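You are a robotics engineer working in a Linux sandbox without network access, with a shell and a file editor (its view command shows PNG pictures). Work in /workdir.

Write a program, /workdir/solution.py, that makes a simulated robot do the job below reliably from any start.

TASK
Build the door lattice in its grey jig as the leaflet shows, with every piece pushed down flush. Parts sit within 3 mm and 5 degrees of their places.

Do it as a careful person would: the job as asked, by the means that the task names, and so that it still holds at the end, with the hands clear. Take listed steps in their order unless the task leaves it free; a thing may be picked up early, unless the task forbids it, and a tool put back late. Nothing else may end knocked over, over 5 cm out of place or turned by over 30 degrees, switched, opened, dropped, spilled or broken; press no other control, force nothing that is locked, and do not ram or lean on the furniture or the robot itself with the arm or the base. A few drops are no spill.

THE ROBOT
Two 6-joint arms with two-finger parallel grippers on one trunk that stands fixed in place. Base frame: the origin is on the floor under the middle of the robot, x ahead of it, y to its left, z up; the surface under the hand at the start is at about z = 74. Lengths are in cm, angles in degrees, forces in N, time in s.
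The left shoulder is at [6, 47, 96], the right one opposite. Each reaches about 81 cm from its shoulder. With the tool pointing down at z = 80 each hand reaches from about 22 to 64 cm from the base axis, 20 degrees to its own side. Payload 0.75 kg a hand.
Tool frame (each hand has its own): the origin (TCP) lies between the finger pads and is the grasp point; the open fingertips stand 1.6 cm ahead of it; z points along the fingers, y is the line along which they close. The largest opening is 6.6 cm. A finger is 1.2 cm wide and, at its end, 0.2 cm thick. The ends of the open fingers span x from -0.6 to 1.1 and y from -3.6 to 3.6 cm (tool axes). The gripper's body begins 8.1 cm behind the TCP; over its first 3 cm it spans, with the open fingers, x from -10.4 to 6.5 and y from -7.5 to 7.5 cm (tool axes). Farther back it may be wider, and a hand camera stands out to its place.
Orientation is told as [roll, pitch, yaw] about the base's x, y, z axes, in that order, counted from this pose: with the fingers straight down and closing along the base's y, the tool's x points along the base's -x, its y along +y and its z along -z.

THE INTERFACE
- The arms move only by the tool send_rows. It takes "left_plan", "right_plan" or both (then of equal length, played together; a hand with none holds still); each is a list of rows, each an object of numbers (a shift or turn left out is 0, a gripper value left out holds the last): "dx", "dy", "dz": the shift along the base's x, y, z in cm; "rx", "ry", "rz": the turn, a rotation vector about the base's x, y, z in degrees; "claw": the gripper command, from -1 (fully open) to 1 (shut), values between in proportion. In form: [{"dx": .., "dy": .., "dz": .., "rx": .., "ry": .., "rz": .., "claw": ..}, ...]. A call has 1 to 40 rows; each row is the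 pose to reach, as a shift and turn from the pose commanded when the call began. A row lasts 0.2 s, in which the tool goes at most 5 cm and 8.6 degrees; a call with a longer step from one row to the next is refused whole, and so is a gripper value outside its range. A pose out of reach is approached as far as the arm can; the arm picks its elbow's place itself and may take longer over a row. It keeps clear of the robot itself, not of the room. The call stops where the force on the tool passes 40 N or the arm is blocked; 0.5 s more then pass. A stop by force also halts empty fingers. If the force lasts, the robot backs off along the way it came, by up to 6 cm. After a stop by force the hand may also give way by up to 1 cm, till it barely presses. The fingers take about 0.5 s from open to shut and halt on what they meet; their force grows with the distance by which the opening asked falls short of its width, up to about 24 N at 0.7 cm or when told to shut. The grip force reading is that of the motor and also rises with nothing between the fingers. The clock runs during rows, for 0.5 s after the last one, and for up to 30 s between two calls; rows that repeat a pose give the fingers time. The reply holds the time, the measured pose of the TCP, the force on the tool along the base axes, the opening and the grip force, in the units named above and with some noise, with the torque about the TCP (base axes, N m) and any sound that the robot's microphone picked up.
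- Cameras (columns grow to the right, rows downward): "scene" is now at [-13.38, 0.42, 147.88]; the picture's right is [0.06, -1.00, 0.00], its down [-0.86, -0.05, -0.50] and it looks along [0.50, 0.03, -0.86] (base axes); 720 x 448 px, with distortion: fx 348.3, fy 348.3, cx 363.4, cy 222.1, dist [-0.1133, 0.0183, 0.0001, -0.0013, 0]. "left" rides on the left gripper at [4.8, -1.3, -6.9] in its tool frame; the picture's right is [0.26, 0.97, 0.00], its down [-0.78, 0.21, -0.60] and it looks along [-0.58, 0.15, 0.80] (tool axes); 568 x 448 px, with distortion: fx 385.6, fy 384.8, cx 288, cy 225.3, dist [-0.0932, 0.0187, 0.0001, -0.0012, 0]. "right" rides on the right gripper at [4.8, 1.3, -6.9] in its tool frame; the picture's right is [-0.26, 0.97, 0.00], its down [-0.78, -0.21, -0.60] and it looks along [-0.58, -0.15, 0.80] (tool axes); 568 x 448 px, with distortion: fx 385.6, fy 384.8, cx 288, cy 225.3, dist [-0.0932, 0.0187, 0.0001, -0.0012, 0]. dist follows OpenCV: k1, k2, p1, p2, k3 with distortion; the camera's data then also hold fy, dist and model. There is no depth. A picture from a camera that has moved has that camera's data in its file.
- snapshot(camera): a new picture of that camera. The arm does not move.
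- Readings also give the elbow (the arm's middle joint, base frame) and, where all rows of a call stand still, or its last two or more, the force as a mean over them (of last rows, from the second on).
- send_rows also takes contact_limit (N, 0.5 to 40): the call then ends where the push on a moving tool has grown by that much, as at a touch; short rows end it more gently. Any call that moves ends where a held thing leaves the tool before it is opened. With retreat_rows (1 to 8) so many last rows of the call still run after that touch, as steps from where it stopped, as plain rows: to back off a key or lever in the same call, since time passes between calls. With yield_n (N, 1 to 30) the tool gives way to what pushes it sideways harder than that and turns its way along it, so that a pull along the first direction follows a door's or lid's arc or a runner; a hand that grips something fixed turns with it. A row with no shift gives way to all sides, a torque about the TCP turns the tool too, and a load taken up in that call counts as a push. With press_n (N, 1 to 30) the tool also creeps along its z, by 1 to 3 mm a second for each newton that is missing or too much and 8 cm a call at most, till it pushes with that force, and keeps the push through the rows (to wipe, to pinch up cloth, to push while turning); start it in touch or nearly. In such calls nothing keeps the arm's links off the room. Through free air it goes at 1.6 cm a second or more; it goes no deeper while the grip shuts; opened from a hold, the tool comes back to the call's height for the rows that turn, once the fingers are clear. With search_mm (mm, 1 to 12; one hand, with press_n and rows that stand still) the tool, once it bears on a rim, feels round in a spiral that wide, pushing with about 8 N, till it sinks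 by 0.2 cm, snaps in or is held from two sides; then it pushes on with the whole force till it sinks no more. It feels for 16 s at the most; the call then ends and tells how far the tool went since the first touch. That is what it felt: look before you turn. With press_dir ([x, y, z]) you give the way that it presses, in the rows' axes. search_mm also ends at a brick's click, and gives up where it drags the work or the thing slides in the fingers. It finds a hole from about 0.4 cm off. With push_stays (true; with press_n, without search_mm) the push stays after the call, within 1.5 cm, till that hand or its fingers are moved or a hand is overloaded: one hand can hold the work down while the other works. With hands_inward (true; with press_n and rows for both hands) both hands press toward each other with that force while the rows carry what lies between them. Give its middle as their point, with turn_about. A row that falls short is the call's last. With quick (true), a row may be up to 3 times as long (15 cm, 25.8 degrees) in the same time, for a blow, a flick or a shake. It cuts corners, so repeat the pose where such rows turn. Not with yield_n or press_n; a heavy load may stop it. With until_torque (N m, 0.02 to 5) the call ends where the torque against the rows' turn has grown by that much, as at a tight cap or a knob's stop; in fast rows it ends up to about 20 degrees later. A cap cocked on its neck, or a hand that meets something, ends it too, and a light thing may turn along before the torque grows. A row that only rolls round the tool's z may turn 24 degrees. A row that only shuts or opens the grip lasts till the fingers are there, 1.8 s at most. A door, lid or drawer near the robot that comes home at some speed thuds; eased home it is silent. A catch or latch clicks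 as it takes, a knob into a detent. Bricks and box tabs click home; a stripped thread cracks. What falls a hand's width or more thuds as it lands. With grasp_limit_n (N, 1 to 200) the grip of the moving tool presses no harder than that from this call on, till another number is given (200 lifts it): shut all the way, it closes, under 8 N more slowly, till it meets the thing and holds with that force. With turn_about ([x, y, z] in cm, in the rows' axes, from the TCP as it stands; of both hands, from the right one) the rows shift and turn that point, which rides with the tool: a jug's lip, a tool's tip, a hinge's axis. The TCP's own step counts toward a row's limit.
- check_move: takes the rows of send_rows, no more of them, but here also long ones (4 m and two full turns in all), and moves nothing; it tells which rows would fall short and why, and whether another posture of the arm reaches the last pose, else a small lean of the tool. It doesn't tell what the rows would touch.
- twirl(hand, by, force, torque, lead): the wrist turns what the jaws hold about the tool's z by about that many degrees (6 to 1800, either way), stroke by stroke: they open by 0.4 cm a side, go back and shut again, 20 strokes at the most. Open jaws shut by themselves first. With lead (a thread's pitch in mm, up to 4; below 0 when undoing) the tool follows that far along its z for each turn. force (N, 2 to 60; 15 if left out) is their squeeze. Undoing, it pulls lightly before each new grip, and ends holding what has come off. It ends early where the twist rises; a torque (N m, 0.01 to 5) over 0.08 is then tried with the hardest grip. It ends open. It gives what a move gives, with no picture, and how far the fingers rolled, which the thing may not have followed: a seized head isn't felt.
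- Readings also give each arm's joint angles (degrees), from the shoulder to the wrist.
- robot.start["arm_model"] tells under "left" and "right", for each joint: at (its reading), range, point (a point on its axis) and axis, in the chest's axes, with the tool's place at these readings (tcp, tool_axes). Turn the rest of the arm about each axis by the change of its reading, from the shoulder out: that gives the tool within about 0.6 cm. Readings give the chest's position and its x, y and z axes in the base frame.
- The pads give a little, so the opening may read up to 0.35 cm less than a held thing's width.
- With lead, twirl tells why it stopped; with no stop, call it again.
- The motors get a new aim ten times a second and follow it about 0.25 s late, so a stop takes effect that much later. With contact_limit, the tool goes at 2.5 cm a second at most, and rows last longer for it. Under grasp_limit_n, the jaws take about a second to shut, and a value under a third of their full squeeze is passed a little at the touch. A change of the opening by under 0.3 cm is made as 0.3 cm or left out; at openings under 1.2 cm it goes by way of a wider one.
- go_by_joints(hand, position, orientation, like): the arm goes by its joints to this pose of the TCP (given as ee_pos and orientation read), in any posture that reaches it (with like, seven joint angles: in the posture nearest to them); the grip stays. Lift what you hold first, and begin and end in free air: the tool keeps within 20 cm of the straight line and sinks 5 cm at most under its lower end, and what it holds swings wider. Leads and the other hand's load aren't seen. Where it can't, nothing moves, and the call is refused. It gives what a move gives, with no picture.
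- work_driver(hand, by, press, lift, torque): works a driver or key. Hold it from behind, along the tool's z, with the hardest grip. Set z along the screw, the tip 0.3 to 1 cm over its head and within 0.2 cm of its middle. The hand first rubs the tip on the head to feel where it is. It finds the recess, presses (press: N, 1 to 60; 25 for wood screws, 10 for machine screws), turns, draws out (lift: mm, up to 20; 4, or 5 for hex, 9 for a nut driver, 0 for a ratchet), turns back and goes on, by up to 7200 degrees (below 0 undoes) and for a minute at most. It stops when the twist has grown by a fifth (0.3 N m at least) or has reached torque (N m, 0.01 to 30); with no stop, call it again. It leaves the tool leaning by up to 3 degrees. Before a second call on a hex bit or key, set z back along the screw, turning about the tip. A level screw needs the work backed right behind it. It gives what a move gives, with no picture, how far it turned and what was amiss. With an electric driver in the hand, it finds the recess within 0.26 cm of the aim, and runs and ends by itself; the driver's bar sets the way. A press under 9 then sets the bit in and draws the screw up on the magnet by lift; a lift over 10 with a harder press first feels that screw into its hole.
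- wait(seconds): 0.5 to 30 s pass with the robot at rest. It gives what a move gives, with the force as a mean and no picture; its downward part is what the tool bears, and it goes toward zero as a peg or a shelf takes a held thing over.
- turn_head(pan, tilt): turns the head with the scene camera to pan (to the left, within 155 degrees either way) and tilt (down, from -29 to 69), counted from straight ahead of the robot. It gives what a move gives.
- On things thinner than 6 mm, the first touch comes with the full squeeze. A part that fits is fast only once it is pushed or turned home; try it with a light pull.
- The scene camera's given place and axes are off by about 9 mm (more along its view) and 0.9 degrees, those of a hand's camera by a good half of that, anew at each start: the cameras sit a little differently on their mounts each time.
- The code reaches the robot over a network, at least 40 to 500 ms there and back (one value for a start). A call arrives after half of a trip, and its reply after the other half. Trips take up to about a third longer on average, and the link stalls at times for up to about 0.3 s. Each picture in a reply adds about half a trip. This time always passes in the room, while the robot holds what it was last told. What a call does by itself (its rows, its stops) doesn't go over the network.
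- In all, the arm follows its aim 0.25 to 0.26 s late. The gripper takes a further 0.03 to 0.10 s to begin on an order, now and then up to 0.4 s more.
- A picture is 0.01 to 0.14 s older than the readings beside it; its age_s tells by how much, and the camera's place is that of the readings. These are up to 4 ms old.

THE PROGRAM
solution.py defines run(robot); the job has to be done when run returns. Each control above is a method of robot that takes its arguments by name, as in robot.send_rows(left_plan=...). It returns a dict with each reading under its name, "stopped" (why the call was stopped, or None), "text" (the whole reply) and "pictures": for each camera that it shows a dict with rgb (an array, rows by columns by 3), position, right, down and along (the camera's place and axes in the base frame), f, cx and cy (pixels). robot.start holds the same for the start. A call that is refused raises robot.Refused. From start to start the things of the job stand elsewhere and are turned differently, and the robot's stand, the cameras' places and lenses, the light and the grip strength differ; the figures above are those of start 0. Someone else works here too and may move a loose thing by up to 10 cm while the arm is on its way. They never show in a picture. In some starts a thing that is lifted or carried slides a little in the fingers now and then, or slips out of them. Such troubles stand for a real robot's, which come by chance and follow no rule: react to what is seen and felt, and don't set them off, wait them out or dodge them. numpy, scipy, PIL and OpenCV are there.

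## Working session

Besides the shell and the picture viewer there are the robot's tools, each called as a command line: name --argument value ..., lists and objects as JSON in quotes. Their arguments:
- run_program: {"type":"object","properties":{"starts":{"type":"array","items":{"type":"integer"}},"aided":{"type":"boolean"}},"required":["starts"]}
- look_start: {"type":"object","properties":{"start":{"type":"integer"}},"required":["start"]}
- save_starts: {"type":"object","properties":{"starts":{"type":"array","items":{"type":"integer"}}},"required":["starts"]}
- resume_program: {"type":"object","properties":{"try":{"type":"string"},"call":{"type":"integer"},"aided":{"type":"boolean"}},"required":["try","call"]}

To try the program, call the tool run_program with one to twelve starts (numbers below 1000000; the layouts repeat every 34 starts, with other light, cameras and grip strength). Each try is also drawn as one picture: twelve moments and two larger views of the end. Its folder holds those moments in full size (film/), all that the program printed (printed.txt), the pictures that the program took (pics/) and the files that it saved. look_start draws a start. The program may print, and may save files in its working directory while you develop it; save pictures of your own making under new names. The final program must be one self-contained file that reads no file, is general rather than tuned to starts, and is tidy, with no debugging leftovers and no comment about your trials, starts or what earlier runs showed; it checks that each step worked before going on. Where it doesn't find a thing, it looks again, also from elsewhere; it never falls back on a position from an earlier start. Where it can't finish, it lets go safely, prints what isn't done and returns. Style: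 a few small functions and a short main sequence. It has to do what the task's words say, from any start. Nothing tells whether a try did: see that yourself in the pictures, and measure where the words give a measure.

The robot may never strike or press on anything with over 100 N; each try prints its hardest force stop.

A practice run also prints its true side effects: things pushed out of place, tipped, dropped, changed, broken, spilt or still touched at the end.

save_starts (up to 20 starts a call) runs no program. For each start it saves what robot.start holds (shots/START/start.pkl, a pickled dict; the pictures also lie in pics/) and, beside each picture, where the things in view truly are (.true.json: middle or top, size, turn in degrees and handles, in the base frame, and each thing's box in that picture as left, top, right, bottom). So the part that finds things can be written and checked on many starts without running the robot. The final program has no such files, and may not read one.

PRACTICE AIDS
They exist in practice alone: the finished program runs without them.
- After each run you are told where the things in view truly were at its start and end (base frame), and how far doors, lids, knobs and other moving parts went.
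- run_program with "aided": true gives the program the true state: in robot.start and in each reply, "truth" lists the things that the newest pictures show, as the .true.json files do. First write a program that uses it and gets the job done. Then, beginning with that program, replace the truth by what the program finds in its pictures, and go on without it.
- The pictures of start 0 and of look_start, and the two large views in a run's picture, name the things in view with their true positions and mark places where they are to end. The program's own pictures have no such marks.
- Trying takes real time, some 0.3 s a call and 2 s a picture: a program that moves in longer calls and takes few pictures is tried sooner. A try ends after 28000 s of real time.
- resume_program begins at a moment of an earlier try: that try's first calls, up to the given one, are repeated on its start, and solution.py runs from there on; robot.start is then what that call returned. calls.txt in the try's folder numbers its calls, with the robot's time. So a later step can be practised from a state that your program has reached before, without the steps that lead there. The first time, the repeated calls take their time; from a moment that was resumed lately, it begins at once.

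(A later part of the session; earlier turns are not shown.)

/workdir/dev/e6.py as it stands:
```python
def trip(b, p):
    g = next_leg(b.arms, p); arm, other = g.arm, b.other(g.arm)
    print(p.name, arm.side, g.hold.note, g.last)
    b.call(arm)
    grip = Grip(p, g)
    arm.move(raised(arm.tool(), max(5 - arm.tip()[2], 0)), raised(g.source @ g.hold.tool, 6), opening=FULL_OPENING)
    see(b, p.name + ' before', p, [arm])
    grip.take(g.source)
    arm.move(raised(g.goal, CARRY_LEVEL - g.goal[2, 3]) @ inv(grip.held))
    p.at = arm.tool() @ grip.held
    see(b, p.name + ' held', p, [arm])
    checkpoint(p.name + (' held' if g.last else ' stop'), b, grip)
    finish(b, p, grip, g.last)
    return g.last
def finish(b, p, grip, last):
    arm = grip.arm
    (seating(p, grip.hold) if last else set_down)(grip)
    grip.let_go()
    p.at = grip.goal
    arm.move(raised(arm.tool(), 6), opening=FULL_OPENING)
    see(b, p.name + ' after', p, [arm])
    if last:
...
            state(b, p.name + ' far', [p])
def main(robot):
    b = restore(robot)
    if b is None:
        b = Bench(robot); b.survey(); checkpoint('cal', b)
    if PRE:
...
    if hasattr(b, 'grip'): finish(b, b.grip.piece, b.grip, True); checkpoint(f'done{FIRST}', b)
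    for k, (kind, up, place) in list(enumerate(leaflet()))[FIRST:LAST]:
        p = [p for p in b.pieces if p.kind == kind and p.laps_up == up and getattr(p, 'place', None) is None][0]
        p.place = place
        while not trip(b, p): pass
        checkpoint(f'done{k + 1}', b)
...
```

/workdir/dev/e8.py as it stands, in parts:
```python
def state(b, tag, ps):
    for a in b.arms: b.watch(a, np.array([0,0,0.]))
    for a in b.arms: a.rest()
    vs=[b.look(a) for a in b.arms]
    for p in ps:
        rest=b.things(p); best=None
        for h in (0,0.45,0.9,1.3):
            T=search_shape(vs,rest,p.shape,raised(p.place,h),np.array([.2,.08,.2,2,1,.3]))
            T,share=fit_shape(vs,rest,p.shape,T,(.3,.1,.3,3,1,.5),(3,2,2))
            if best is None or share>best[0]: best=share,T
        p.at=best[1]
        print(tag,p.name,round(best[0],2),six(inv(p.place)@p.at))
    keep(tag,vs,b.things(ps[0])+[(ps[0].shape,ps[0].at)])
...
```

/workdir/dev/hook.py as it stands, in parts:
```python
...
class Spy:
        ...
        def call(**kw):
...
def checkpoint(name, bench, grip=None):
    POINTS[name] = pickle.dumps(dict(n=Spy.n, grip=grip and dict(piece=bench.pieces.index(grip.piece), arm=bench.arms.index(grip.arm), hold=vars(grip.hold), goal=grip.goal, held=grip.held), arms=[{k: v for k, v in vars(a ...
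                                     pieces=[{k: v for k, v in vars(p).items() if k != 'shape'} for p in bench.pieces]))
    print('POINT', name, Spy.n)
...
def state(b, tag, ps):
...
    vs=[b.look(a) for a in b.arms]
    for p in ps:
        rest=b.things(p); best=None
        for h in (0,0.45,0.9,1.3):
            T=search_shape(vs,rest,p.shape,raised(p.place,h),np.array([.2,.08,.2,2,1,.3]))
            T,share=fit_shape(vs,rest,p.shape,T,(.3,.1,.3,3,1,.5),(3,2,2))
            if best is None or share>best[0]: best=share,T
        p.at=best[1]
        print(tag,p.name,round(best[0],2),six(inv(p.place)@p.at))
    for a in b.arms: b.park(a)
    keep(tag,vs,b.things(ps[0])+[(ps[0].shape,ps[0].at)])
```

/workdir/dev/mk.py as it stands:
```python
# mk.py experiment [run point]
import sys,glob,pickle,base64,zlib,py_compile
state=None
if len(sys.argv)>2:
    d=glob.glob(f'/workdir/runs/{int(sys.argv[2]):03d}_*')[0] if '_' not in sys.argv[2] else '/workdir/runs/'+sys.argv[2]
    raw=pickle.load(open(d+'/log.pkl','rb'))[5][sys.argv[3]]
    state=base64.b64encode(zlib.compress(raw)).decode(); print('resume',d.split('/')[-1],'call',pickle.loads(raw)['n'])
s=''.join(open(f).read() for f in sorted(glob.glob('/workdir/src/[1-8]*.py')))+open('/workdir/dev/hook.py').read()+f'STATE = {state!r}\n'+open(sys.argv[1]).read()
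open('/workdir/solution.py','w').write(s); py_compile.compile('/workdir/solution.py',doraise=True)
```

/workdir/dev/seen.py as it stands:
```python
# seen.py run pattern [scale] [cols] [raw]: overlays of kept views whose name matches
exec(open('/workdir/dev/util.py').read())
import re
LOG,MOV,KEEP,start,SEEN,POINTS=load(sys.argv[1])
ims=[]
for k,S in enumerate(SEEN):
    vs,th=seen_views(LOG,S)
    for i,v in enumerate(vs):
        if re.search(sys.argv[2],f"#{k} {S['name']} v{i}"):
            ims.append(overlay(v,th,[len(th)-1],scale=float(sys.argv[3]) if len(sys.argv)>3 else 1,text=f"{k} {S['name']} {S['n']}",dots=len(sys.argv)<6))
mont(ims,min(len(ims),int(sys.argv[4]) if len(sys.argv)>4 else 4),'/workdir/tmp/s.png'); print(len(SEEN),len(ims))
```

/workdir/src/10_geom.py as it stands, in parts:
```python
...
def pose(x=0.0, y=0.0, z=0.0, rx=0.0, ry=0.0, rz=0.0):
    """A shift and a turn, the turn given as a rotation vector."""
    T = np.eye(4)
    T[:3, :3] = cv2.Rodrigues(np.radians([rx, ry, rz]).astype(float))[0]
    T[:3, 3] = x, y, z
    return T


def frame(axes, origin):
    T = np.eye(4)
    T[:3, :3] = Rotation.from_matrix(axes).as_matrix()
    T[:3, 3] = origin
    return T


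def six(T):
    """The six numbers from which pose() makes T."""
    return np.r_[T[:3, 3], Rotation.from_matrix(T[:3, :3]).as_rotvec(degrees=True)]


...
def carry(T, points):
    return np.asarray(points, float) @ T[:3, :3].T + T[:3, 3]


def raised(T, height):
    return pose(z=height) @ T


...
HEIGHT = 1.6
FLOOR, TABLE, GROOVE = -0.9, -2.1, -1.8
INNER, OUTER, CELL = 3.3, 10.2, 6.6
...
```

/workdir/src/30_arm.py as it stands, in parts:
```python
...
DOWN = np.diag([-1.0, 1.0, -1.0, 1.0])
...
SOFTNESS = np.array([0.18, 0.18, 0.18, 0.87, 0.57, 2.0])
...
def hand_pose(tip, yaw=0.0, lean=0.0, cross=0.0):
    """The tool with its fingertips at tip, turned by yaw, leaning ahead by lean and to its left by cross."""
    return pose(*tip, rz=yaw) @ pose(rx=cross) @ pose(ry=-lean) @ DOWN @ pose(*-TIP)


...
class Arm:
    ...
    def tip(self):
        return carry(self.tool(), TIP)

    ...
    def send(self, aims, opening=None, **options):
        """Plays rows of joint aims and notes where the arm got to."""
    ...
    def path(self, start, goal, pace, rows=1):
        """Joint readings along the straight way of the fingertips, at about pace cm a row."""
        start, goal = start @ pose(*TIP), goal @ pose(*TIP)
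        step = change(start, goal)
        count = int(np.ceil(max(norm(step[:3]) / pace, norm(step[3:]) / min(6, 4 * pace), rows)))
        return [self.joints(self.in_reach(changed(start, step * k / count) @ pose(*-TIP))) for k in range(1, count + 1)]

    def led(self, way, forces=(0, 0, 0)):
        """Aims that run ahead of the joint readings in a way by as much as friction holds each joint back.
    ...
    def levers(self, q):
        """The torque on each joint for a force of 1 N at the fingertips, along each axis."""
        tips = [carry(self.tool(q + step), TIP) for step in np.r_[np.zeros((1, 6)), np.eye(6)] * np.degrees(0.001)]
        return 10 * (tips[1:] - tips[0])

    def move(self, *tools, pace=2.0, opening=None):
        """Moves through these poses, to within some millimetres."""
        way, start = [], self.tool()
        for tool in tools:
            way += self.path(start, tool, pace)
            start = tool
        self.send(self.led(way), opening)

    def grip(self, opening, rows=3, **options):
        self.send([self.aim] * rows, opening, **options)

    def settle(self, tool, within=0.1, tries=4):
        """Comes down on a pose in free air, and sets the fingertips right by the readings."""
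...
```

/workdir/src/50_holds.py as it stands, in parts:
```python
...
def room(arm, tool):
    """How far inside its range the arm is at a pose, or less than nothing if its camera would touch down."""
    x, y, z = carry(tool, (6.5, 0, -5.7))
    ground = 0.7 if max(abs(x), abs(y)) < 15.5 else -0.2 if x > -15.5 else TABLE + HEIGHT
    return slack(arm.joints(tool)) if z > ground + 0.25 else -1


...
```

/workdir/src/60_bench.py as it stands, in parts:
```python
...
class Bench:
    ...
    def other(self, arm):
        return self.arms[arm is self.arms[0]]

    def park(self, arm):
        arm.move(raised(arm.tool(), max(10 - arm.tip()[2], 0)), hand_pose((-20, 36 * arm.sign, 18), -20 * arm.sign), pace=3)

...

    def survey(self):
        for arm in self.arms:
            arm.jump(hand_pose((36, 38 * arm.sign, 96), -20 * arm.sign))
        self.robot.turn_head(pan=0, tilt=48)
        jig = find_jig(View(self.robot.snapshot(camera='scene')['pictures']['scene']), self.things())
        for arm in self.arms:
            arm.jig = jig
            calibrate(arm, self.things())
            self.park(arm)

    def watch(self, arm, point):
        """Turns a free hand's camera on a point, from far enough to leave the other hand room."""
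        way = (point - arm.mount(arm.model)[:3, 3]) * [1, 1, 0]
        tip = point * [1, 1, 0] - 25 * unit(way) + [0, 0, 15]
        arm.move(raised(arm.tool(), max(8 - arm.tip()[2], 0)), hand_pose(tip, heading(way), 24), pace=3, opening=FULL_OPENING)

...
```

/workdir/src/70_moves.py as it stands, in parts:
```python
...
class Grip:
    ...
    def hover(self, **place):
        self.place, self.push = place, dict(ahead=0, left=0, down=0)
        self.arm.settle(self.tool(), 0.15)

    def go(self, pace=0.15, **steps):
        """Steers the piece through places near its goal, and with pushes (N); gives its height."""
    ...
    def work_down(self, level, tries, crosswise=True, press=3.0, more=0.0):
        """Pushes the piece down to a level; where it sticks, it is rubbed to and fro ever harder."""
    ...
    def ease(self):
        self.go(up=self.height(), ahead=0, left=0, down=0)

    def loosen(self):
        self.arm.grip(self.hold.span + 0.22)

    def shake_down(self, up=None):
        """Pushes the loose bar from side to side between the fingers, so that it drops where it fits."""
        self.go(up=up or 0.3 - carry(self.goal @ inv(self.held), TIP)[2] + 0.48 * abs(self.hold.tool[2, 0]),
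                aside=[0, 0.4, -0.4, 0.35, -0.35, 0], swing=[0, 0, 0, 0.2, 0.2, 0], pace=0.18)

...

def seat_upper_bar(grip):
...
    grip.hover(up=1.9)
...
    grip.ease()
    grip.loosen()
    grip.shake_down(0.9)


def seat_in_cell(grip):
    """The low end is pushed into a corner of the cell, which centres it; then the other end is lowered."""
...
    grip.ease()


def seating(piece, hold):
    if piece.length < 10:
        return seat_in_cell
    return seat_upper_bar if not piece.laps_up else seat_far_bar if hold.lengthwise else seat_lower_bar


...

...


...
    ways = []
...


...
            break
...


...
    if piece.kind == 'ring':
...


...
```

resume_program --try "028_start0" --call 453

```text
start 0: the program crashed; ended at 1034 s after 28 calls; force stops 0; side effects: none; picture: runs/030_start0/film.png
truly, at the start (base frame, cm): 
truly, at the end (base frame, cm): 
left -15 10
      settle [ 0.06 -0.03  0.15]
      settle [-0.07  0.03 -0.38]
      settle [-0.05  0.05 -0.32]
      settle [-0.01  0.08 -0.09]
press -3.3 10.2 slack 7 z [1.54 1.28 0.84 0.81 0.81 0.71 0.72] xy [-0.01  0.01]
left -30 25
      settle [ 0.02  0.06 -0.36]
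      settle [-0.23  0.07 -0.27]
      settle [ 0.13 -0.03  0.13]
      settle [0.05 0.05 0.08]
press 3.3 10.2 slack 8 z [1.44 1.07 0.73 0.69 0.68 0.68 0.73] xy [-0.03  0.1 ]
Traceback (most recent call last):
  File "solution.py", line 1029, in run
    try: main(Spy(robot))
         ~~~~^^^^^^^^^^^^
  File "solution.py", line 1072, in main
    arm,yaw,lean=best_press(b.arms,x,y)
                 ~~~~~~~~~~^^^^^^^^^^^^
  File "solution.py", line 1064, in best_press
    _,k,yaw,lean=min(c); return arms[k],yaw,lean
                 ~~~^^^
ValueError: min() iterable argument is empty
```

```bash
cd /workdir && grep -v "look\|settle" runs/030_start0/printed.txt
```

```text
left -15 10
press -3.3 10.2 slack 7 z [1.54 1.28 0.84 0.81 0.81 0.71 0.72] xy [-0.01  0.01]
left -30 25
press 3.3 10.2 slack 8 z [1.44 1.07 0.73 0.69 0.68 0.68 0.73] xy [-0.03  0.1 ]
Traceback (most recent call last):
  File "solution.py", line 1029, in run
    try: main(Spy(robot))
         ~~~~^^^^^^^^^^^^
  File "solution.py", line 1072, in main
    arm,yaw,lean=best_press(b.arms,x,y)
                 ~~~~~~~~~~^^^^^^^^^^^^
  File "solution.py", line 1064, in best_press
    _,k,yaw,lean=min(c); return arms[k],yaw,lean
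                 ~~~^^^
ValueError: min() iterable argument is empty
```

```bash
cd /workdir && python3 - <<'EOF'
s=open('src/70_moves.py').read()
a=s.index("def seat_upper_bar"); b=s.index("def seating")
s=s[:a]+'''def seat_upper_bar(grip):
    """The laps feel for the lower bars; let loose, the bar then finds its pockets."""
    grip.hover(up=1.9)
    grip.work_down(1.0, 7, crosswise=False)
    grip.ease()
    grip.loosen()
    grip.shake_down(0.9)


def seat_in_cell(grip):
    """The low end is pushed into a corner of the cell, which centres it; then the other end is lowered."""
    grip.hover(along=-0.3, up=1.9, tilt=0.7)
    grip.go(up=1.15)
    grip.go(along=0.1, ahead=1.5)
    grip.go(tilt=0, up=1.2)
    grip.go(along=0, ahead=0)
    grip.work_down(0.95, 7)
    grip.ease()


'''+s[b:]
s+='''

# ------------------------------------------------------------------------------------ pushing flush

FLUSH = FLOOR + HEIGHT


def pointer(arms, spot):
    """The arm and tool pose that press most upright on a spot, with the lowest edge of the fingertips."""
    ways = []
    for arm in arms:
        for lean in (0, 10, 15, 20, 25, 30, 35, 40):
            for yaw in range(-90, 91, 15):
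                tool = hand_pose(spot, yaw, lean) @ pose(x=-0.48 * (lean > 0))
                least = min(room(arm, tool), room(arm, raised(tool, 2)))
                if least > 1.5:
                    ways.append((lean / 10 + 8 / least + abs(yaw) / 200, arm, tool))
    return min(ways, key=lambda way: way[0])[1:] if ways else (None, None)


def press(arm, tool, height, most):
    """Pushes with the shut fingertips, ever harder, till they are down at a pose; gives the height left."""
    arm.move(raised(tool, 3), opening=0)
    arm.settle(raised(tool, height + 0.7), 0.15)
    for force in (5, 12, 19, most, most):
        way = arm.path(arm.tool(), raised(tool, max(height - 0.1, 0)), 0.15, 4)
        pushed = np.linalg.lstsq(arm.levers(way[-1]), arm.strain / SOFTNESS, rcond=None)[0]
        arm.send(arm.led(way, np.linspace(pushed, (0, 0, -force), len(way))))
        height = (arm.tool() - tool)[2, 3]
        print('      press', force, (arm.tool() - tool)[:3, 3])  # DEBUG
        if force > 15 and height < 0.08:
            break
    arm.move(raised(tool, 3), pace=0.5)
    return height


def push_spots(piece):
    """Where a piece is pushed, in its own frame."""
    if piece.kind == 'ring':
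        return [(2.2, 0), (-2.2, 0), (0, 2.2), (0, -2.2)]
    return [(x, 0) for x in ((-1.8, 1.8) if piece.kind == 'strip' else (-INNER, INNER, 7, -OUTER))]


def push_flush(bench, piece, most=24):
    for x, y in push_spots(piece):
        arm, tool = pointer(bench.arms, carry(piece.place, (x, y, HEIGHT / 2)))
        if arm:
            bench.call(arm)
            print('   push', arm.side, x, y, six(tool @ DOWN)[3:])  # DEBUG
            press(arm, tool, np.clip(carry(piece.at, (x, y, HEIGHT / 2))[2] - FLUSH, 0.3, 1.6), most)
'''
open('src/70_moves.py','w').write(s)
s=open('src/60_bench.py').read()
s=s.replace('''    def survey(self):''','''    def call(self, arm):
        """Makes room for an arm, and lifts it clear of the work."""
        if abs(self.other(arm).tip()[1]) < 33 or self.other(arm).tip()[2] < 15:
            self.park(self.other(arm))
        if arm.tip()[2] < 3:
            arm.move(raised(arm.tool(), 4 - arm.tip()[2]), pace=1)

    def survey(self):''')
open('src/60_bench.py','w').write(s)
s=open('dev/hook.py').read()
s=s[:s.index('def press(')]
open('dev/hook.py','w').write(s)
s=open('dev/e6.py').read()
s=s.replace("    b.park(other)\n","    b.call(arm)\n").replace("b.park(arm); state(b, p.name + ' far', [p])","""checkpoint(p.name + ' loose', b)
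        state(b, p.name + ' loose', [p])
        if not (p.laps_up and p.length > 10):
            push_flush(b, p)
            for a in b.arms: b.call(a)
            state(b, p.name + ' far', [p])""").replace("FIRST, LAST = 4, 8","FIRST, LAST = 8, 16").replace("    if hasattr(b, 'grip')","    if PRE:\n        for k in PRE: push_flush(b, b.pieces[k])\n        b.park(b.arms[0]); b.park(b.arms[1]); state(b, 'pre', b.pieces[4:8]); checkpoint('bars', b)\n    if hasattr(b, 'grip')")+"PRE = [4, 5, 7]\n"
open('dev/e6.py','w').write(s)
s=open('dev/hook.py').read()
s=s.replace("    for a in b.arms: b.watch(a, np.array([0,0,0.]))\n","    for a in sorted(b.arms, key=lambda a: a.tip()[2]): b.watch(a, np.array([0,0,0.]))\n")
open('dev/hook.py','w').write(s)
EOF
python3 dev/mk.py dev/e6.py 28 done8
```

```text
resume 028_start0 call 453
```

resume_program --try "028_start0" --call 453

```text
start 0: the program ran to its end; ended at 2315 s after 653 calls; force stops 0; side effects: none; picture: runs/031_start0/film.png
truly, at the start (base frame, cm): 
truly, at the end (base frame, cm): frame bar middle [66.5, -3.0, 76.0], turned -90.0 degrees; lattice strip middle [59.6, -3.0, 76.0], turned -90.0 degrees; lattice strip middle [53.0, -3.0, 76.0], turned -90.0 degrees; frame bar middle [46.1, -3.0, 76.0], turned -90.0 degrees; frame bar middle [56.3, 7.2, 76.1], turned 0.0 degrees; lattice strip middle [56.3, 0.3, 76.0], turned 0.0 degrees; lattice strip middle [56.3, -6.3, 76.0], turned -180.0 degrees; frame bar middle [56.3, -13.2, 76.0], turned 180.0 degrees; diagonal brace middle [62.9, 3.6, 76.1], turned 45.0 degrees; diagonal brace middle [63.0, 3.5, 77.0], turned 134.0 degrees; diagonal brace middle [62.9, -9.6, 76.0], turned -46.0 degrees; diagonal brace middle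 [63.0, -9.5, 76.9], turned 46.0 degrees; diagonal brace middle [49.7, 3.6, 76.0], turned 135.0 degrees; diagonal brace middle [49.7, 3.6, 76.1], turned 45.0 degrees; diagonal brace middle [49.7, -9.6, 76.0], turned 45.0 degrees; diagonal brace middle [49.7, -9.6, 76.2], turned -45.0 degrees
g=[ 0.2 -0.2  0.   0.   0. ] aside=[ 0.   0.   0.2 -0.2  0. ] ahead=[ 0.72 -0.72  0.    0.    0.  ] left=[ 0.    0.    0.72 -0.72  0.  ] -> [-0.04 -0.04  1.27  0.21  0.09  0.05] 1.27
      go up=1.12 down=3.0 -> [-0.04 -0.04  1.27  0.21  0.09  0.05] 1.27
      go along=[ 0.2 -0.2  0.   0.   0. ] aside=[ 0.   0.   0.2 -0.2  0. ] ahead=[ 1.08 -1.08  0.    0.    0.  ] left=[ 0.    0.    1.08 -1.08  0.  ] -> [-0.04 -0.06  1.24  0.21  0.09  0.15] 1.24
      go up=1.09 down=3.0 -> [-0.04 -0.06  1.24  0.21  0.09  0.15] 1.24
      go along=[ 0.2 -0.2  0.   0.   0. ] aside=[ 0.   0.   0.2 -0.2  0. ] ahead=[ 1.44 -1.44  0.    0.    0.  ] left=[ 0.    0.    1.44 -1.44  0.  ] -> [-0.02 -0.07  1.22  0.22  0.19  0.15] 1.22
      go up=1.07 down=3.0 -> [-0.03 -0.06  1.22  0.02  0.2   0.13] 1.22
      go along=[ 0.2 -0.2  0.   0.   0. ] aside=[ 0.   0.   0.2 -0.2  0. ] ahead=[ 1.8 -1.8  0.   0.   0. ] left=[ 0.   0.   1.8 -1.8  0. ] -> [-0.05 -0.05  1.21  0.13  0.19 -0.06] 1.21
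      go up=1.06 down=3.0 -> [-0.05 -0.06  1.21  0.13  0.19 -0.06] 1.21
      go along=[ 0.2 -0.2  0.   0.   0. ] aside=[ 0.   0.   0.2 -0.2  0. ] ahead=[ 1.8 -1.8  0.   0.   0. ] left=[ 0.   0.   1.8 -1.8  0. ] -> [-0.03 -0.08  1.18  0.22  0.09  0.05] 1.18
      go up=1.03 down=3.0 -> [-0.03 -0.08  1.19  0.22  0.09  0.05] 1.19
      go along=[ 0.2 -0.2  0.   0.   0. ] aside=[ 0.   0.   0.2 -0.2  0. ] ahead=[ 1.8 -1.8  0.   0.   0. ] left=[ 0.   0.   1.8 -1.8  0. ] -> [-0.03 -0.08  1.18  0.21  0.09  0.15] 1.18
      go up=1.18 ahead=0 left=0 down=0 -> [-0.01 -0.03  1.18 -0.08  0.11 -0.08] 1.18
    look right 0.65 [-0.03  0.1  -0.09  0.1   0.21 -0.  ]
POINT strip 8 loose 1073
    look left 0.75 [-0.    0.13  0.02  0.05 -0.06  0.12]
    look right 0.74 [-0.11  0.09 -0.08 -0.04  0.18  0.09]
strip 8 loose strip 8 0.88 [-0.02  0.01  1.29  1.91 -0.58  0.02]
   push right -1.8 0 [0. 0. 0.]
      settle [ 0.01 -0.04 -0.1 ]
      press 5 [-0.01 -0.06  1.16]
      press 12 [0.01 0.01 0.85]
      press 19 [0.02 0.03 0.72]
      press 24 [-0.01  0.03  0.52]
      press 24 [-0.02  0.04  0.51]
   push right 1.8 0 [0. 0. 0.]
      settle [0.04 0.02 0.06]
      press 5 [-0.1  -0.05  0.94]
      press 12 [0.02 0.04 0.88]
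      press 19 [ 0.02 -0.15  0.42]
      press 24 [ 0.05 -0.18  0.11]
      press 24 [ 0.06 -0.16  0.1 ]
    look left 0.7 [-0.01  0.14  0.02  0.02 -0.03  0.16]
    look right 0.76 [-0.08  0.07 -0.07 -0.05  0.19  0.09]
strip 8 far strip 8 0.8 [-0.13 -0.04  0.23 -3.68  2.3  -0.11]
POINT done16 1106
```

```bash
cd /workdir && cat > dev/pp.sh <<'EOF'
#!/bin/bash
# pp.sh run [pattern to drop]
grep -v "${2:-look\|settle}" /workdir/runs/$1*/printed.txt | sed -e 's/along=\[[^]]*\] aside=\[[^]]*\]/rub/' -e 's/  */ /g' | cut -c1-150
EOF
chmod +x dev/pp.sh; dev/pp.sh 031 | head -150
```

```text
 push left -3.3 0 [ -2.62 -9.77 -29.92]
 press 5 [-0.09 0.08 0.54]
 press 12 [-0.07 0.09 0.35]
 press 19 [-0.06 0.09 0.18]
 press 24 [-0.08 0.11 0.17]
 press 24 [-0.06 0.09 0.12]
 push left 3.3 0 [ -6.54 -24.42 -29.52]
 press 5 [-0.14 0.07 0.23]
 press 12 [-0.09 0.05 0.05]
 press 19 [-0.09 0.06 0.03]
 push left 7 0 [ -9.16 -34.19 -29.05]
 press 5 [-0.23 0.15 0.07]
 press 12 [-0.02 0.01 0.01]
 press 19 [-0.04 0.01 0.02]
 push left -10.2 0 [0. 0. 0.]
 press 5 [-0.31 0.28 0.02]
 press 12 [-0.3 0.27 -0.01]
 press 19 [-0.3 0.27 -0. ]
 push left -3.3 0 [ -9.81 -23.69 -44.27]
 press 5 [0.11 0.05 0.36]
 press 12 [0.11 0.04 0.34]
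 press 19 [0.12 0.04 0.33]
 press 24 [0.12 0.04 0.33]
 press 24 [0.12 0.04 0.32]
 push left 3.3 0 [-15.69 -37.89 -43.12]
 press 5 [0.09 0.04 0.63]
 press 12 [0.11 0.03 0.61]
 press 19 [-0.03 0.14 0.03]
 push left -10.2 0 [ -3.93 -9.48 -44.88]
 press 5 [-0.05 0.12 0.01]
 press 12 [-0.07 0.16 0.01]
 press 19 [-0.04 0.12 -0. ]
 push right -3.3 0 [0. 0. 0.]
 press 5 [-0.09 -0.05 0.34]
 press 12 [-0.08 -0.05 0.04]
 press 19 [-0.08 -0.05 0.04]
 push right 3.3 0 [ 3.93 -14.65 29.83]
 press 5 [-0.16 -0.15 0.1 ]
 press 12 [-0.05 -0.13 0.04]
 press 19 [-0.01 -0.12 0.03]
 push right 7 0 [ 6.54 -24.42 29.52]
 press 5 [-0.19 -0.03 0.1 ]
 press 12 [-0.14 0. 0.07]
 press 19 [-0.17 -0.01 0.09]
 press 24 [-0.14 0. 0.05]
 push right -10.2 0 [0. 0. 0.]
 press 5 [-0.15 -0.07 0.03]
 press 12 [-0.13 -0.06 0.02]
 press 19 [-0.12 -0.05 0.02]
pre bar 5 0.94 [-0.01 0.03 0.21 2.57 -0.81 0.04]
pre bar 6 0.91 [ 0.01 0. 0.13 -1.32 -0.64 0.08]
pre bar 7 0.91 [ 0.02 -0.03 0.46 -1.21 1.73 0.14]
pre bar 8 0.93 [ 0.03 -0.01 0.03 -2.31 -0.16 0.05]
POINT bars 543
strip 1 right (2.7, 0.0, 180, 44, 0.5) True
 at grasp [-0.08 0.06 0.1 -0.01 0.09 -0.43]
 gripped 0.39 [ 0.12 -0.11 -0.03 -0.09 0.3 -0.1 ]
POINT strip 1 held 555
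 go up=1.15 -> [-0.26 0.14 1.49 0.32 4.78 0.05] 1.27
 go along=0.1 ahead=1.5 -> [0.15 0.03 1.26 0.16 4.67 0.01] 1.05
 go tilt=0 up=1.2 -> [ 0.23 0.02 0.93 -0.09 -0.37 -0.1 ] 0.94
 go along=0 ahead=0 -> [ 0.18 0.01 0.91 -0.03 -0.67 -0.02] 0.94
 go up=0.94 ahead=0 left=0 down=0 -> [ 0.12 0.01 0.88 -0.17 -0.37 -0.11] 0.9
POINT strip 1 loose 566
strip 1 loose strip 1 0.93 [-0.01 -0.02 1.32 -2.49 -3.7 -0.02]
 push left -1.8 0 [-15.69 -37.89 -43.12]
 press 5 [ 0.06 -0. 1.14]
 press 12 [0.03 0.04 0.9 ]
 press 19 [-0.04 0.05 0.42]
 press 24 [-0.02 0.03 0.36]
 press 24 [-0.02 0.02 0.33]
 push left 1.8 0 [-10.47 -39.07 -28.76]
 press 5 [-0.14 0.13 0.82]
 press 12 [-0.09 0.38 -0.1 ]
 press 19 [-0.04 0.34 -0.16]
strip 1 far strip 1 0.78 [-0.03 -0.06 0.13 -3.99 0.91 0.46]
POINT done9 599
strip 2 right (2.2, -0.4, -90, 30, 3.89) True
 at grasp [ 0.05 0.03 -0.08 0.13 -0.43 -0.24]
 gripped 3.79 [-0.05 0.12 -0.06 -0.05 -0.14 -0.42]
POINT strip 2 held 611
 go up=1.15 -> [-0.33 -0.13 1.59 -0.39 4.89 0. ] 1.4
 go along=0.1 ahead=1.5 -> [ 0. 0.07 1.43 0.05 4.73 -0.18] 1.25
 go tilt=0 up=1.2 -> [ 0.01 0.07 1.25 -0.09 0.04 -0.21] 1.25
 go along=0 ahead=0 -> [-0.02 0.06 1.24 -0.01 -0.05 -0.04] 1.25
 go up=1.1 down=3.0 -> [-0.01 0.03 1.21 0.19 -0.05 -0.02] 1.21
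 go up=1.06 down=3.0 -> [-0.02 0.01 1.18 0.09 -0.05 -0.02] 1.18
 go rub ahead=[ 0.72 -0.72 0. 0. 0. ] left=[ 0. 0. 0.72 -0.72 0. ] -> [ 0. 0.03 1.18 0.1 0.12 -0.03] 1.17
 go up=1.02 down=3.0 -> [-0.01 0.02 1.18 0.09 0.04 0.02] 1.17
 go rub ahead=[ 1.08 -1.08 0. 0. 0. ] left=[ 0. 0. 1.08 -1.08 0. ] -> [-0.01 0.03 1.17 0.4 0.11 0. ] 1.17
 go up=1.02 down=3.0 -> [-0. 0.03 1.17 0.19 0.03 0.03] 1.17
 go rub ahead=[ 1.44 -1.44 0. 0. 0. ] left=[ 0. 0. 1.44 -1.44 0. ] -> [-0.01 0.04 1.18 0.2 0.12 -0.02] 1.17
 go up=1.02 down=3.0 -> [-0.02 0.02 1.18 -0.01 0.04 0.01] 1.17
 go rub ahead=[ 1.8 -1.8 0. 0. 0. ] left=[ 0. 0. 1.8 -1.8 0. ] -> [-0. 0.04 1.17 0.3 0.12 -0.01] 1.16
 go up=1.01 down=3.0 -> [-0.01 0.04 1.17 0. 0.13 -0.05] 1.16
 go rub ahead=[ 1.8 -1.8 0. 0. 0. ] left=[ 0. 0. 1.8 -1.8 0. ] -> [-0. 0.04 1.17 0.4 0.2 0.05] 1.16
 go up=1.01 down=3.0 -> [-0. 0.03 1.17 0.29 0.12 0.09] 1.16
 go rub ahead=[ 1.8 -1.8 0. 0. 0. ] left=[ 0. 0. 1.8 -1.8 0. ] -> [-0.01 0.04 1.17 0.2 0.12 -0.02] 1.16
 go up=1.16 ahead=0 left=0 down=0 -> [0. 0.04 1.17 0.1 0.13 0.06] 1.16
POINT strip 2 loose 638
strip 2 loose strip 2 0.91 [ 0.01 0.3 1.16 -6.43 -0.45 -0.3 ]
 push right -1.8 0 [ 7.85 -29.31 29.31]
 press 5 [ 0.04 -0.03 1.02]
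 press 12 [ 0.06 -0.03 0.98]
 press 19 [-0.11 -0.19 0.84]
 press 24 [-0.08 -0.17 0.69]
 press 24 [-0.08 -0.17 0.66]
 push right 1.8 0 [ 9.16 -34.19 29.05]
 press 5 [-0.13 -0.1 0.85]
 press 12 [-0.08 -0.09 0.76]
 press 19 [-0.09 -0.1 0.64]
 press 24 [-0.08 -0.14 0.52]
 press 24 [-0.18 -0.27 0.1 ]
strip 2 far strip 2 0.78 [-0.04 0.07 0.39 -3.22 5.49 -1.33]
POINT done10 671
strip 3 right (1.3, 0.0, 180, 0, 0.5) False
 at grasp [-0.01 -0.01 0.03 0.17 0.05 0.05]
 gripped 0.42 [-0.01 -0.03 0. -0.07 0.05 0.05]
POINT strip 3 stop 683
 go up=-0.15 -> [ 0.11 -0.06 -0.04 -0.06 -0.2 -0.12] -0.04
strip 3 left (1.3, 0.0, 180, 10, 0.5) True
 at grasp [-0.12 -0.11 0.11 -0.34 0.34 -0.12]
 gripped 0.42 [-0.06 -0.02 -0.04 0.02 -0.06 -0.18]
POINT strip 3 held 703
 go up=1.15 -> [-0.29 -0.02 1.44 -0.2 4.59 -0.15] 1.34
 go along=0.1 ahead=1.5 -> [ 0.1 -0. 1.35 -0.02 4.68 -0.06] 1.24
 go tilt=0 up=1.2 -> [ 0.08 -0.03 1.22 -0.06 0.06 0.05] 1.22
 go along=0 ahead=0 -> [ 0.05 -0.03 1.21 -0.07 -0.35 0.13] 1.21
 go up=1.06 down=3.0 -> [-0.01 -0.01 1.03 0.03 0.06 0.03] 1.02
 go up=0.87 down=3.0 -> [ 0. -0.02 1.02 0.03 -0.05 0.13] 1.02
 go up=0.87 down=3.0 -> [-0. -0.01 1.02 -0.07 -0.15 0.04] 1.02
 go rub ahead=[ 0.72 -0.72 0. 0. 0. ] left=[ 0. 0. 0.72 -0.72 0. ] -> [-0.01 0.01 0.99 -0.07 -0.15 0.04] 0.99
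 go up=0.84 down=3.0 -> [-0.01 0.01 0.99 -0.07 -0.15 0.04] 0.99
 go rub ahead=[ 1.08 -1.08 0. 0. 0. ] left=[ 0. 0. 1.08 -1.08 0. ] -> [-0.02 0. 0.93 -0.07 -0.04 -0.05] 0.93
 go up=0.93 ahead=0 left=0 down=0 -> [ 0.02 0.02 0.94 0.03 -0.15 0.03] 0.94
POINT strip 3 loose 720
strip 3 loose strip 3 0.92 [ 0.05 -0.01 1.07 -2.03 2.55 -0.14]
 push left -1.8 0 [ -5.89 -14.22 -44.74]
 press 5 [-0.05 0.01 0.97]
 press 12 [-0.02 -0. 0.45]
 press 19 [-0.02 -0. 0.34]
 press 24 [-0.05 0.02 0.33]
 press 24 [-0.08 0.09 -0.03]
 push left 1.8 0 [ -1.31 -9.94 -14.96]
 press 5 [-0.2 0.13 0.23]
 press 12 [-0.12 0.1 -0.01]
 press 19 [-0.13 0.1 0. ]
strip 3 far strip 3 0.82 [ 0.05 -0.03 0.04 -1.19 0.18 -0.48]
POINT done11 756
strip 4 right (1.3, 0.0, 180, 0, 0.5) True
```

```bash
cd /workdir && dev/pp.sh 031 'look\|settle\|go rub\|go along=\[\|at grasp' | tail -n +128 | head -150; python3 dev/seen.py 31 'strip 8 far' 2 2 raw
```

```text
 press 12 [-0.02 -0. 0.45]
 press 19 [-0.02 -0. 0.34]
 press 24 [-0.05 0.02 0.33]
 press 24 [-0.08 0.09 -0.03]
 push left 1.8 0 [ -1.31 -9.94 -14.96]
 press 5 [-0.2 0.13 0.23]
 press 12 [-0.12 0.1 -0.01]
 press 19 [-0.13 0.1 0. ]
strip 3 far strip 3 0.82 [ 0.05 -0.03 0.04 -1.19 0.18 -0.48]
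POINT done11 756
strip 4 right (1.3, 0.0, 180, 0, 0.5) True
 gripped 0.42 [ 0.04 -0.04 -0.03 0.14 0.07 0.07]
POINT strip 4 held 768
 go up=1.15 -> [-0.19 0. 1.47 0.1 4.51 -0.35] 1.38
 go along=0.1 ahead=1.5 -> [ 0.06 0.05 1.53 -0.09 4.63 -0.28] 1.43
 go tilt=0 up=1.2 -> [ 0.1 -0.01 1.23 0.14 -0.01 0.06] 1.23
 go along=0 ahead=0 -> [ 0.06 0.01 1.17 0.12 -0.42 0.01] 1.18
 go up=1.03 down=3.0 -> [ 0.05 0. 1.06 -0.07 -0.2 0.08] 1.07
 go up=0.92 down=3.0 -> [ 0.04 0.01 1.05 -0.07 -0.21 -0.02] 1.06
 go up=0.91 down=3.0 -> [ 0.04 0.01 1.06 0.13 -0.22 -0.02] 1.06
 go up=0.88 down=3.0 -> [ 0.02 0.01 1.02 0.02 -0.31 -0.01] 1.03
 go up=0.87 down=3.0 -> [ 0.02 0.01 0.98 0.04 -0.01 -0.04] 0.98
 go up=0.84 down=3.0 -> [ 0.02 0.01 0.98 0.14 -0.01 0.16] 0.98
 go up=0.83 down=3.0 -> [ 0.02 0.01 0.97 0.04 -0.02 -0.14] 0.97
 go up=0.97 ahead=0 left=0 down=0 -> [ 0.02 0. 0.97 0.04 -0.01 0.06] 0.97
POINT strip 4 loose 791
strip 4 loose strip 4 0.86 [0. 0.01 1.07 1.04 0.88 0.25]
 push right -1.8 0 [ 0. -10. 0.]
 press 5 [-0.03 -0.07 1.07]
 press 12 [ 0.01 -0.07 0.75]
 press 19 [ 0.02 -0.04 0.34]
 press 24 [ 0.02 -0.04 0.33]
 press 24 [-0.02 -0.08 0.1 ]
 push right 1.8 0 [0. 0. 0.]
 press 5 [-0.23 -0.18 0.35]
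 press 12 [-0.22 -0.23 0.02]
 press 19 [-0.17 -0.22 -0.02]
strip 4 far strip 4 0.75 [-0.04 0. 0.01 -0.14 0.15 0.28]
POINT done12 822
strip 5 right (1.3, 0.0, 180, 10, 0.5) False
 gripped 0.42 [-0.01 -0.06 -0.03 -0.18 0.08 -0.18]
POINT strip 5 stop 834
 go up=-0.15 -> [-0.01 0.01 -0. 0.27 0.03 0.03] -0.0
strip 5 left (2.7, 0.0, 180, 30, 0.5) True
 gripped 0.41 [-0.03 0.04 -0.1 0.07 0.1 0.14]
POINT strip 5 held 854
 go up=1.15 -> [-0.33 0.02 1.55 -0.01 4.86 0.04] 1.33
 go along=0.1 ahead=1.5 -> [-0.04 0.02 1.51 0.09 4.97 -0.19] 1.28
 go tilt=0 up=1.2 -> [ 0.01 -0.02 1.42 -0.32 0.25 -0.13] 1.41
 go along=0 ahead=0 -> [-0.03 -0.03 1.39 -0.07 -0.17 -0.02] 1.4
 go up=1.25 down=3.0 -> [-0. -0.03 1.36 -0.07 0.03 0. ] 1.36
 go up=1.21 down=3.0 -> [-0.02 -0.05 1.34 -0.15 0.13 0.06] 1.34
 go up=1.09 down=3.0 -> [ 0. 0. 1.22 -0.34 -0.25 -0.16] 1.23
 go up=0.97 down=3.0 -> [-0. 0.01 1.11 -0.07 0.03 0.01] 1.11
 go up=0.81 down=3.0 -> [-0.09 0.01 0.75 -0.06 0.43 0.04] 0.73
 go up=0.76 ahead=0 left=0 down=0 -> [0. 0.01 0.8 0.01 0.02 0.17] 0.8
POINT strip 5 loose 875
strip 5 loose strip 5 0.94 [-0.07 0.06 1.38 0.13 5.83 0.66]
 push left 1.8 0 [ -9.16 -34.19 -29.05]
 press 5 [-0.1 0.13 0.6 ]
 press 12 [-0.02 0.09 0.54]
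 press 19 [-0.03 0.02 0.48]
 press 24 [-0.05 -0.01 0.47]
 press 24 [-0.04 0. 0.46]
strip 5 far strip 5 0.84 [-0.19 0. 0.97 -1.81 4.74 2.57]
POINT done13 900
strip 6 right (1.3, 0.0, 180, 25, 0.5) True
 gripped 0.41 [-0.03 -0.03 -0.02 -0.08 0.07 0.09]
POINT strip 6 held 912
 go up=1.15 -> [-0.36 0.02 1.73 0.2 5.02 -0.07] 1.62
 go along=0.1 ahead=1.5 -> [-0.16 0.02 1.74 0.06 5.63 -0.06] 1.61
 go tilt=0 up=1.2 -> [-0.01 0.05 1.6 0.31 0.29 -0.01] 1.6
 go along=0 ahead=0 -> [-0.05 0.05 1.59 0.21 0.29 0.04] 1.59
 go up=1.44 down=3.0 -> [-0.06 0.04 1.76 0.02 0.09 -0.13] 1.76
 go up=1.61 down=3.0 -> [-0. 0.01 1.6 0.02 -0.01 -0.04] 1.6
 go up=1.44 down=3.0 -> [-0.04 0.06 1.46 0.03 0.28 -0.28] 1.45
 go up=1.3 down=3.0 -> [-0.01 0.05 1.46 0.12 0.18 -0.21] 1.46
 go up=1.27 down=3.0 -> [-0. 0.04 1.42 0.12 0.08 -0.21] 1.42
 go up=1.25 down=3.0 -> [-0.04 0.06 1.37 -0.24 0.19 -0.24] 1.36
 go up=1.19 down=3.0 -> [-0.01 0.06 1.34 -0.06 0.09 -0.12] 1.34
 go up=1.32 ahead=0 left=0 down=0 -> [-0.03 0.04 1.31 -0.07 -0.01 -0.1 ] 1.31
POINT strip 6 loose 937
strip 6 loose strip 6 0.91 [ 0.14 -0. 1.53 0.71 -1.97 -0.33]
 push right -1.8 0 [ 6.54 -24.42 29.52]
 press 5 [-0.23 -0.19 0.7 ]
 press 12 [-0.03 -0.18 0.63]
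 press 19 [-0.05 -0.16 0.63]
 press 24 [-0.14 -0.02 0.53]
 press 24 [-0.13 0. 0.5 ]
 push right 1.8 0 [ 9.16 -34.19 29.05]
 press 5 [ 0.06 -0.07 1.34]
 press 12 [ 0.18 -0.13 1.27]
 press 19 [ 0.06 -0.09 1.26]
 press 24 [ 0.06 -0.18 1.16]
 press 24 [ 0.12 -0.2 1.12]
strip 6 far strip 6 0.85 [ 0.37 0.08 1.1 0.99 -3.97 -1.03]
POINT done14 970
strip 7 right (1.3, 0.0, 180, 20, 0.5) True
 gripped 0.42 [ 0. -0.05 -0.06 -0.17 0.21 -0.03]
POINT strip 7 held 982
 go up=1.15 -> [-0.38 0.06 1.6 0.13 4.97 0.06] 1.49
 go along=0.1 ahead=1.5 -> [ 0.02 0.01 1.39 0.16 4.96 -0.01] 1.28
 go tilt=0 up=1.2 -> [0.1 0.03 1.27 0.06 0.13 0.03] 1.27
 go along=0 ahead=0 -> [ 0.03 -0. 1.26 -0.04 0.02 -0.01] 1.26
 go up=1.11 down=3.0 -> [-0.01 0.01 1.23 0.05 0.03 0.07] 1.23
 go up=1.08 down=3.0 -> [-0.02 0.01 1.21 0.14 0.02 0.03] 1.2
 go up=1.0 down=3.0 -> [-0.06 0.03 1.11 0.06 0.23 0.04] 1.11
 go up=0.93 down=3.0 -> [-0.06 -0. 1.08 -0.04 0.12 -0.11] 1.08
 go up=0.82 down=3.0 -> [-0.03 0. 0.97 0.05 0.03 0.05] 0.97
 go up=0.93 ahead=0 left=0 down=0 -> [-0. 0.01 0.93 -0.04 0.03 0.08] 0.93
POINT strip 7 loose 1003
strip 7 loose strip 7 0.94 [ 0. 0.03 1.11 2.5 3.39 -0.2 ]
 push left -1.8 0 [ -2.62 -9.77 -29.92]
 press 5 [-0.04 0.08 1.12]
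 press 12 [-0.05 0.19 0.54]
 press 19 [0.03 0.13 0.24]
 press 24 [0.01 0.15 0.23]
 press 24 [0. 0.16 0.16]
 push left 1.8 0 [ -2.62 -9.77 -29.92]
 press 5 [-0.01 0.1 0.5 ]
 press 12 [-0.04 0.07 0.3 ]
 press 19 [-0.1 0.08 0.13]
 press 24 [-0.09 0.06 -0.03]
strip 7 far strip 7 0.78 [ 0.01 -0.02 0.11 5.43 1.03 0.06]
POINT done15 1037
strip 8 right (1.3, 0.0, 180, 0, 0.5) True
 gripped 0.42 [-0.03 0.05 -0.11 -0.03 -0.17 0.02]
POINT strip 8 held 1049
 go up=1.15 -> [-0.31 -0.02 1.62 -0.11 4.81 0.02] 1.51
 go along=0.1 ahead=1.5 -> [ 0.05 0.04 1.48 0.12 4.8 -0.09] 1.37
 go tilt=0 up=1.2 -> [-0.01 -0.08 1.38 0.03 0.1 -0.25] 1.38
 go along=0 ahead=0 -> [-0.01 -0.09 1.37 -0.2 -0.09 0.04] 1.37
 go up=1.22 down=3.0 -> [-0.04 -0.08 1.36 -0.19 0.11 0.13] 1.36
 go up=1.21 down=3.0 -> [-0.05 -0.04 1.29 0.02 0.1 -0.06] 1.29
 go up=1.12 down=3.0 -> [-0.04 -0.04 1.27 0.21 0.09 0.05] 1.27
 go up=1.09 down=3.0 -> [-0.04 -0.06 1.24 0.21 0.09 0.15] 1.24
 go up=1.07 down=3.0 -> [-0.03 -0.06 1.22 0.02 0.2 0.13] 1.22
 go up=1.06 down=3.0 -> [-0.05 -0.06 1.21 0.13 0.19 -0.06] 1.21
 go up=1.03 down=3.0 -> [-0.03 -0.08 1.19 0.22 0.09 0.05] 1.19
 go up=1.18 ahead=0 left=0 down=0 -> [-0.01 -0.03 1.18 -0.08 0.11 -0.08] 1.18
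POINT strip 8 loose 1073
strip 8 loose strip 8 0.88 [-0.02 0.01 1.29 1.91 -0.58 0.02]
 push right -1.8 0 [0. 0. 0.]
 press 5 [-0.01 -0.06 1.16]
 press 12 [0.01 0.01 0.85]
 press 19 [0.02 0.03 0.72]
 press 24 [-0.01 0.03 0.52]
 press 24 [-0.02 0.04 0.51]
 push right 1.8 0 [0. 0. 0.]
 press 5 [-0.1 -0.05 0.94]
47 2
```

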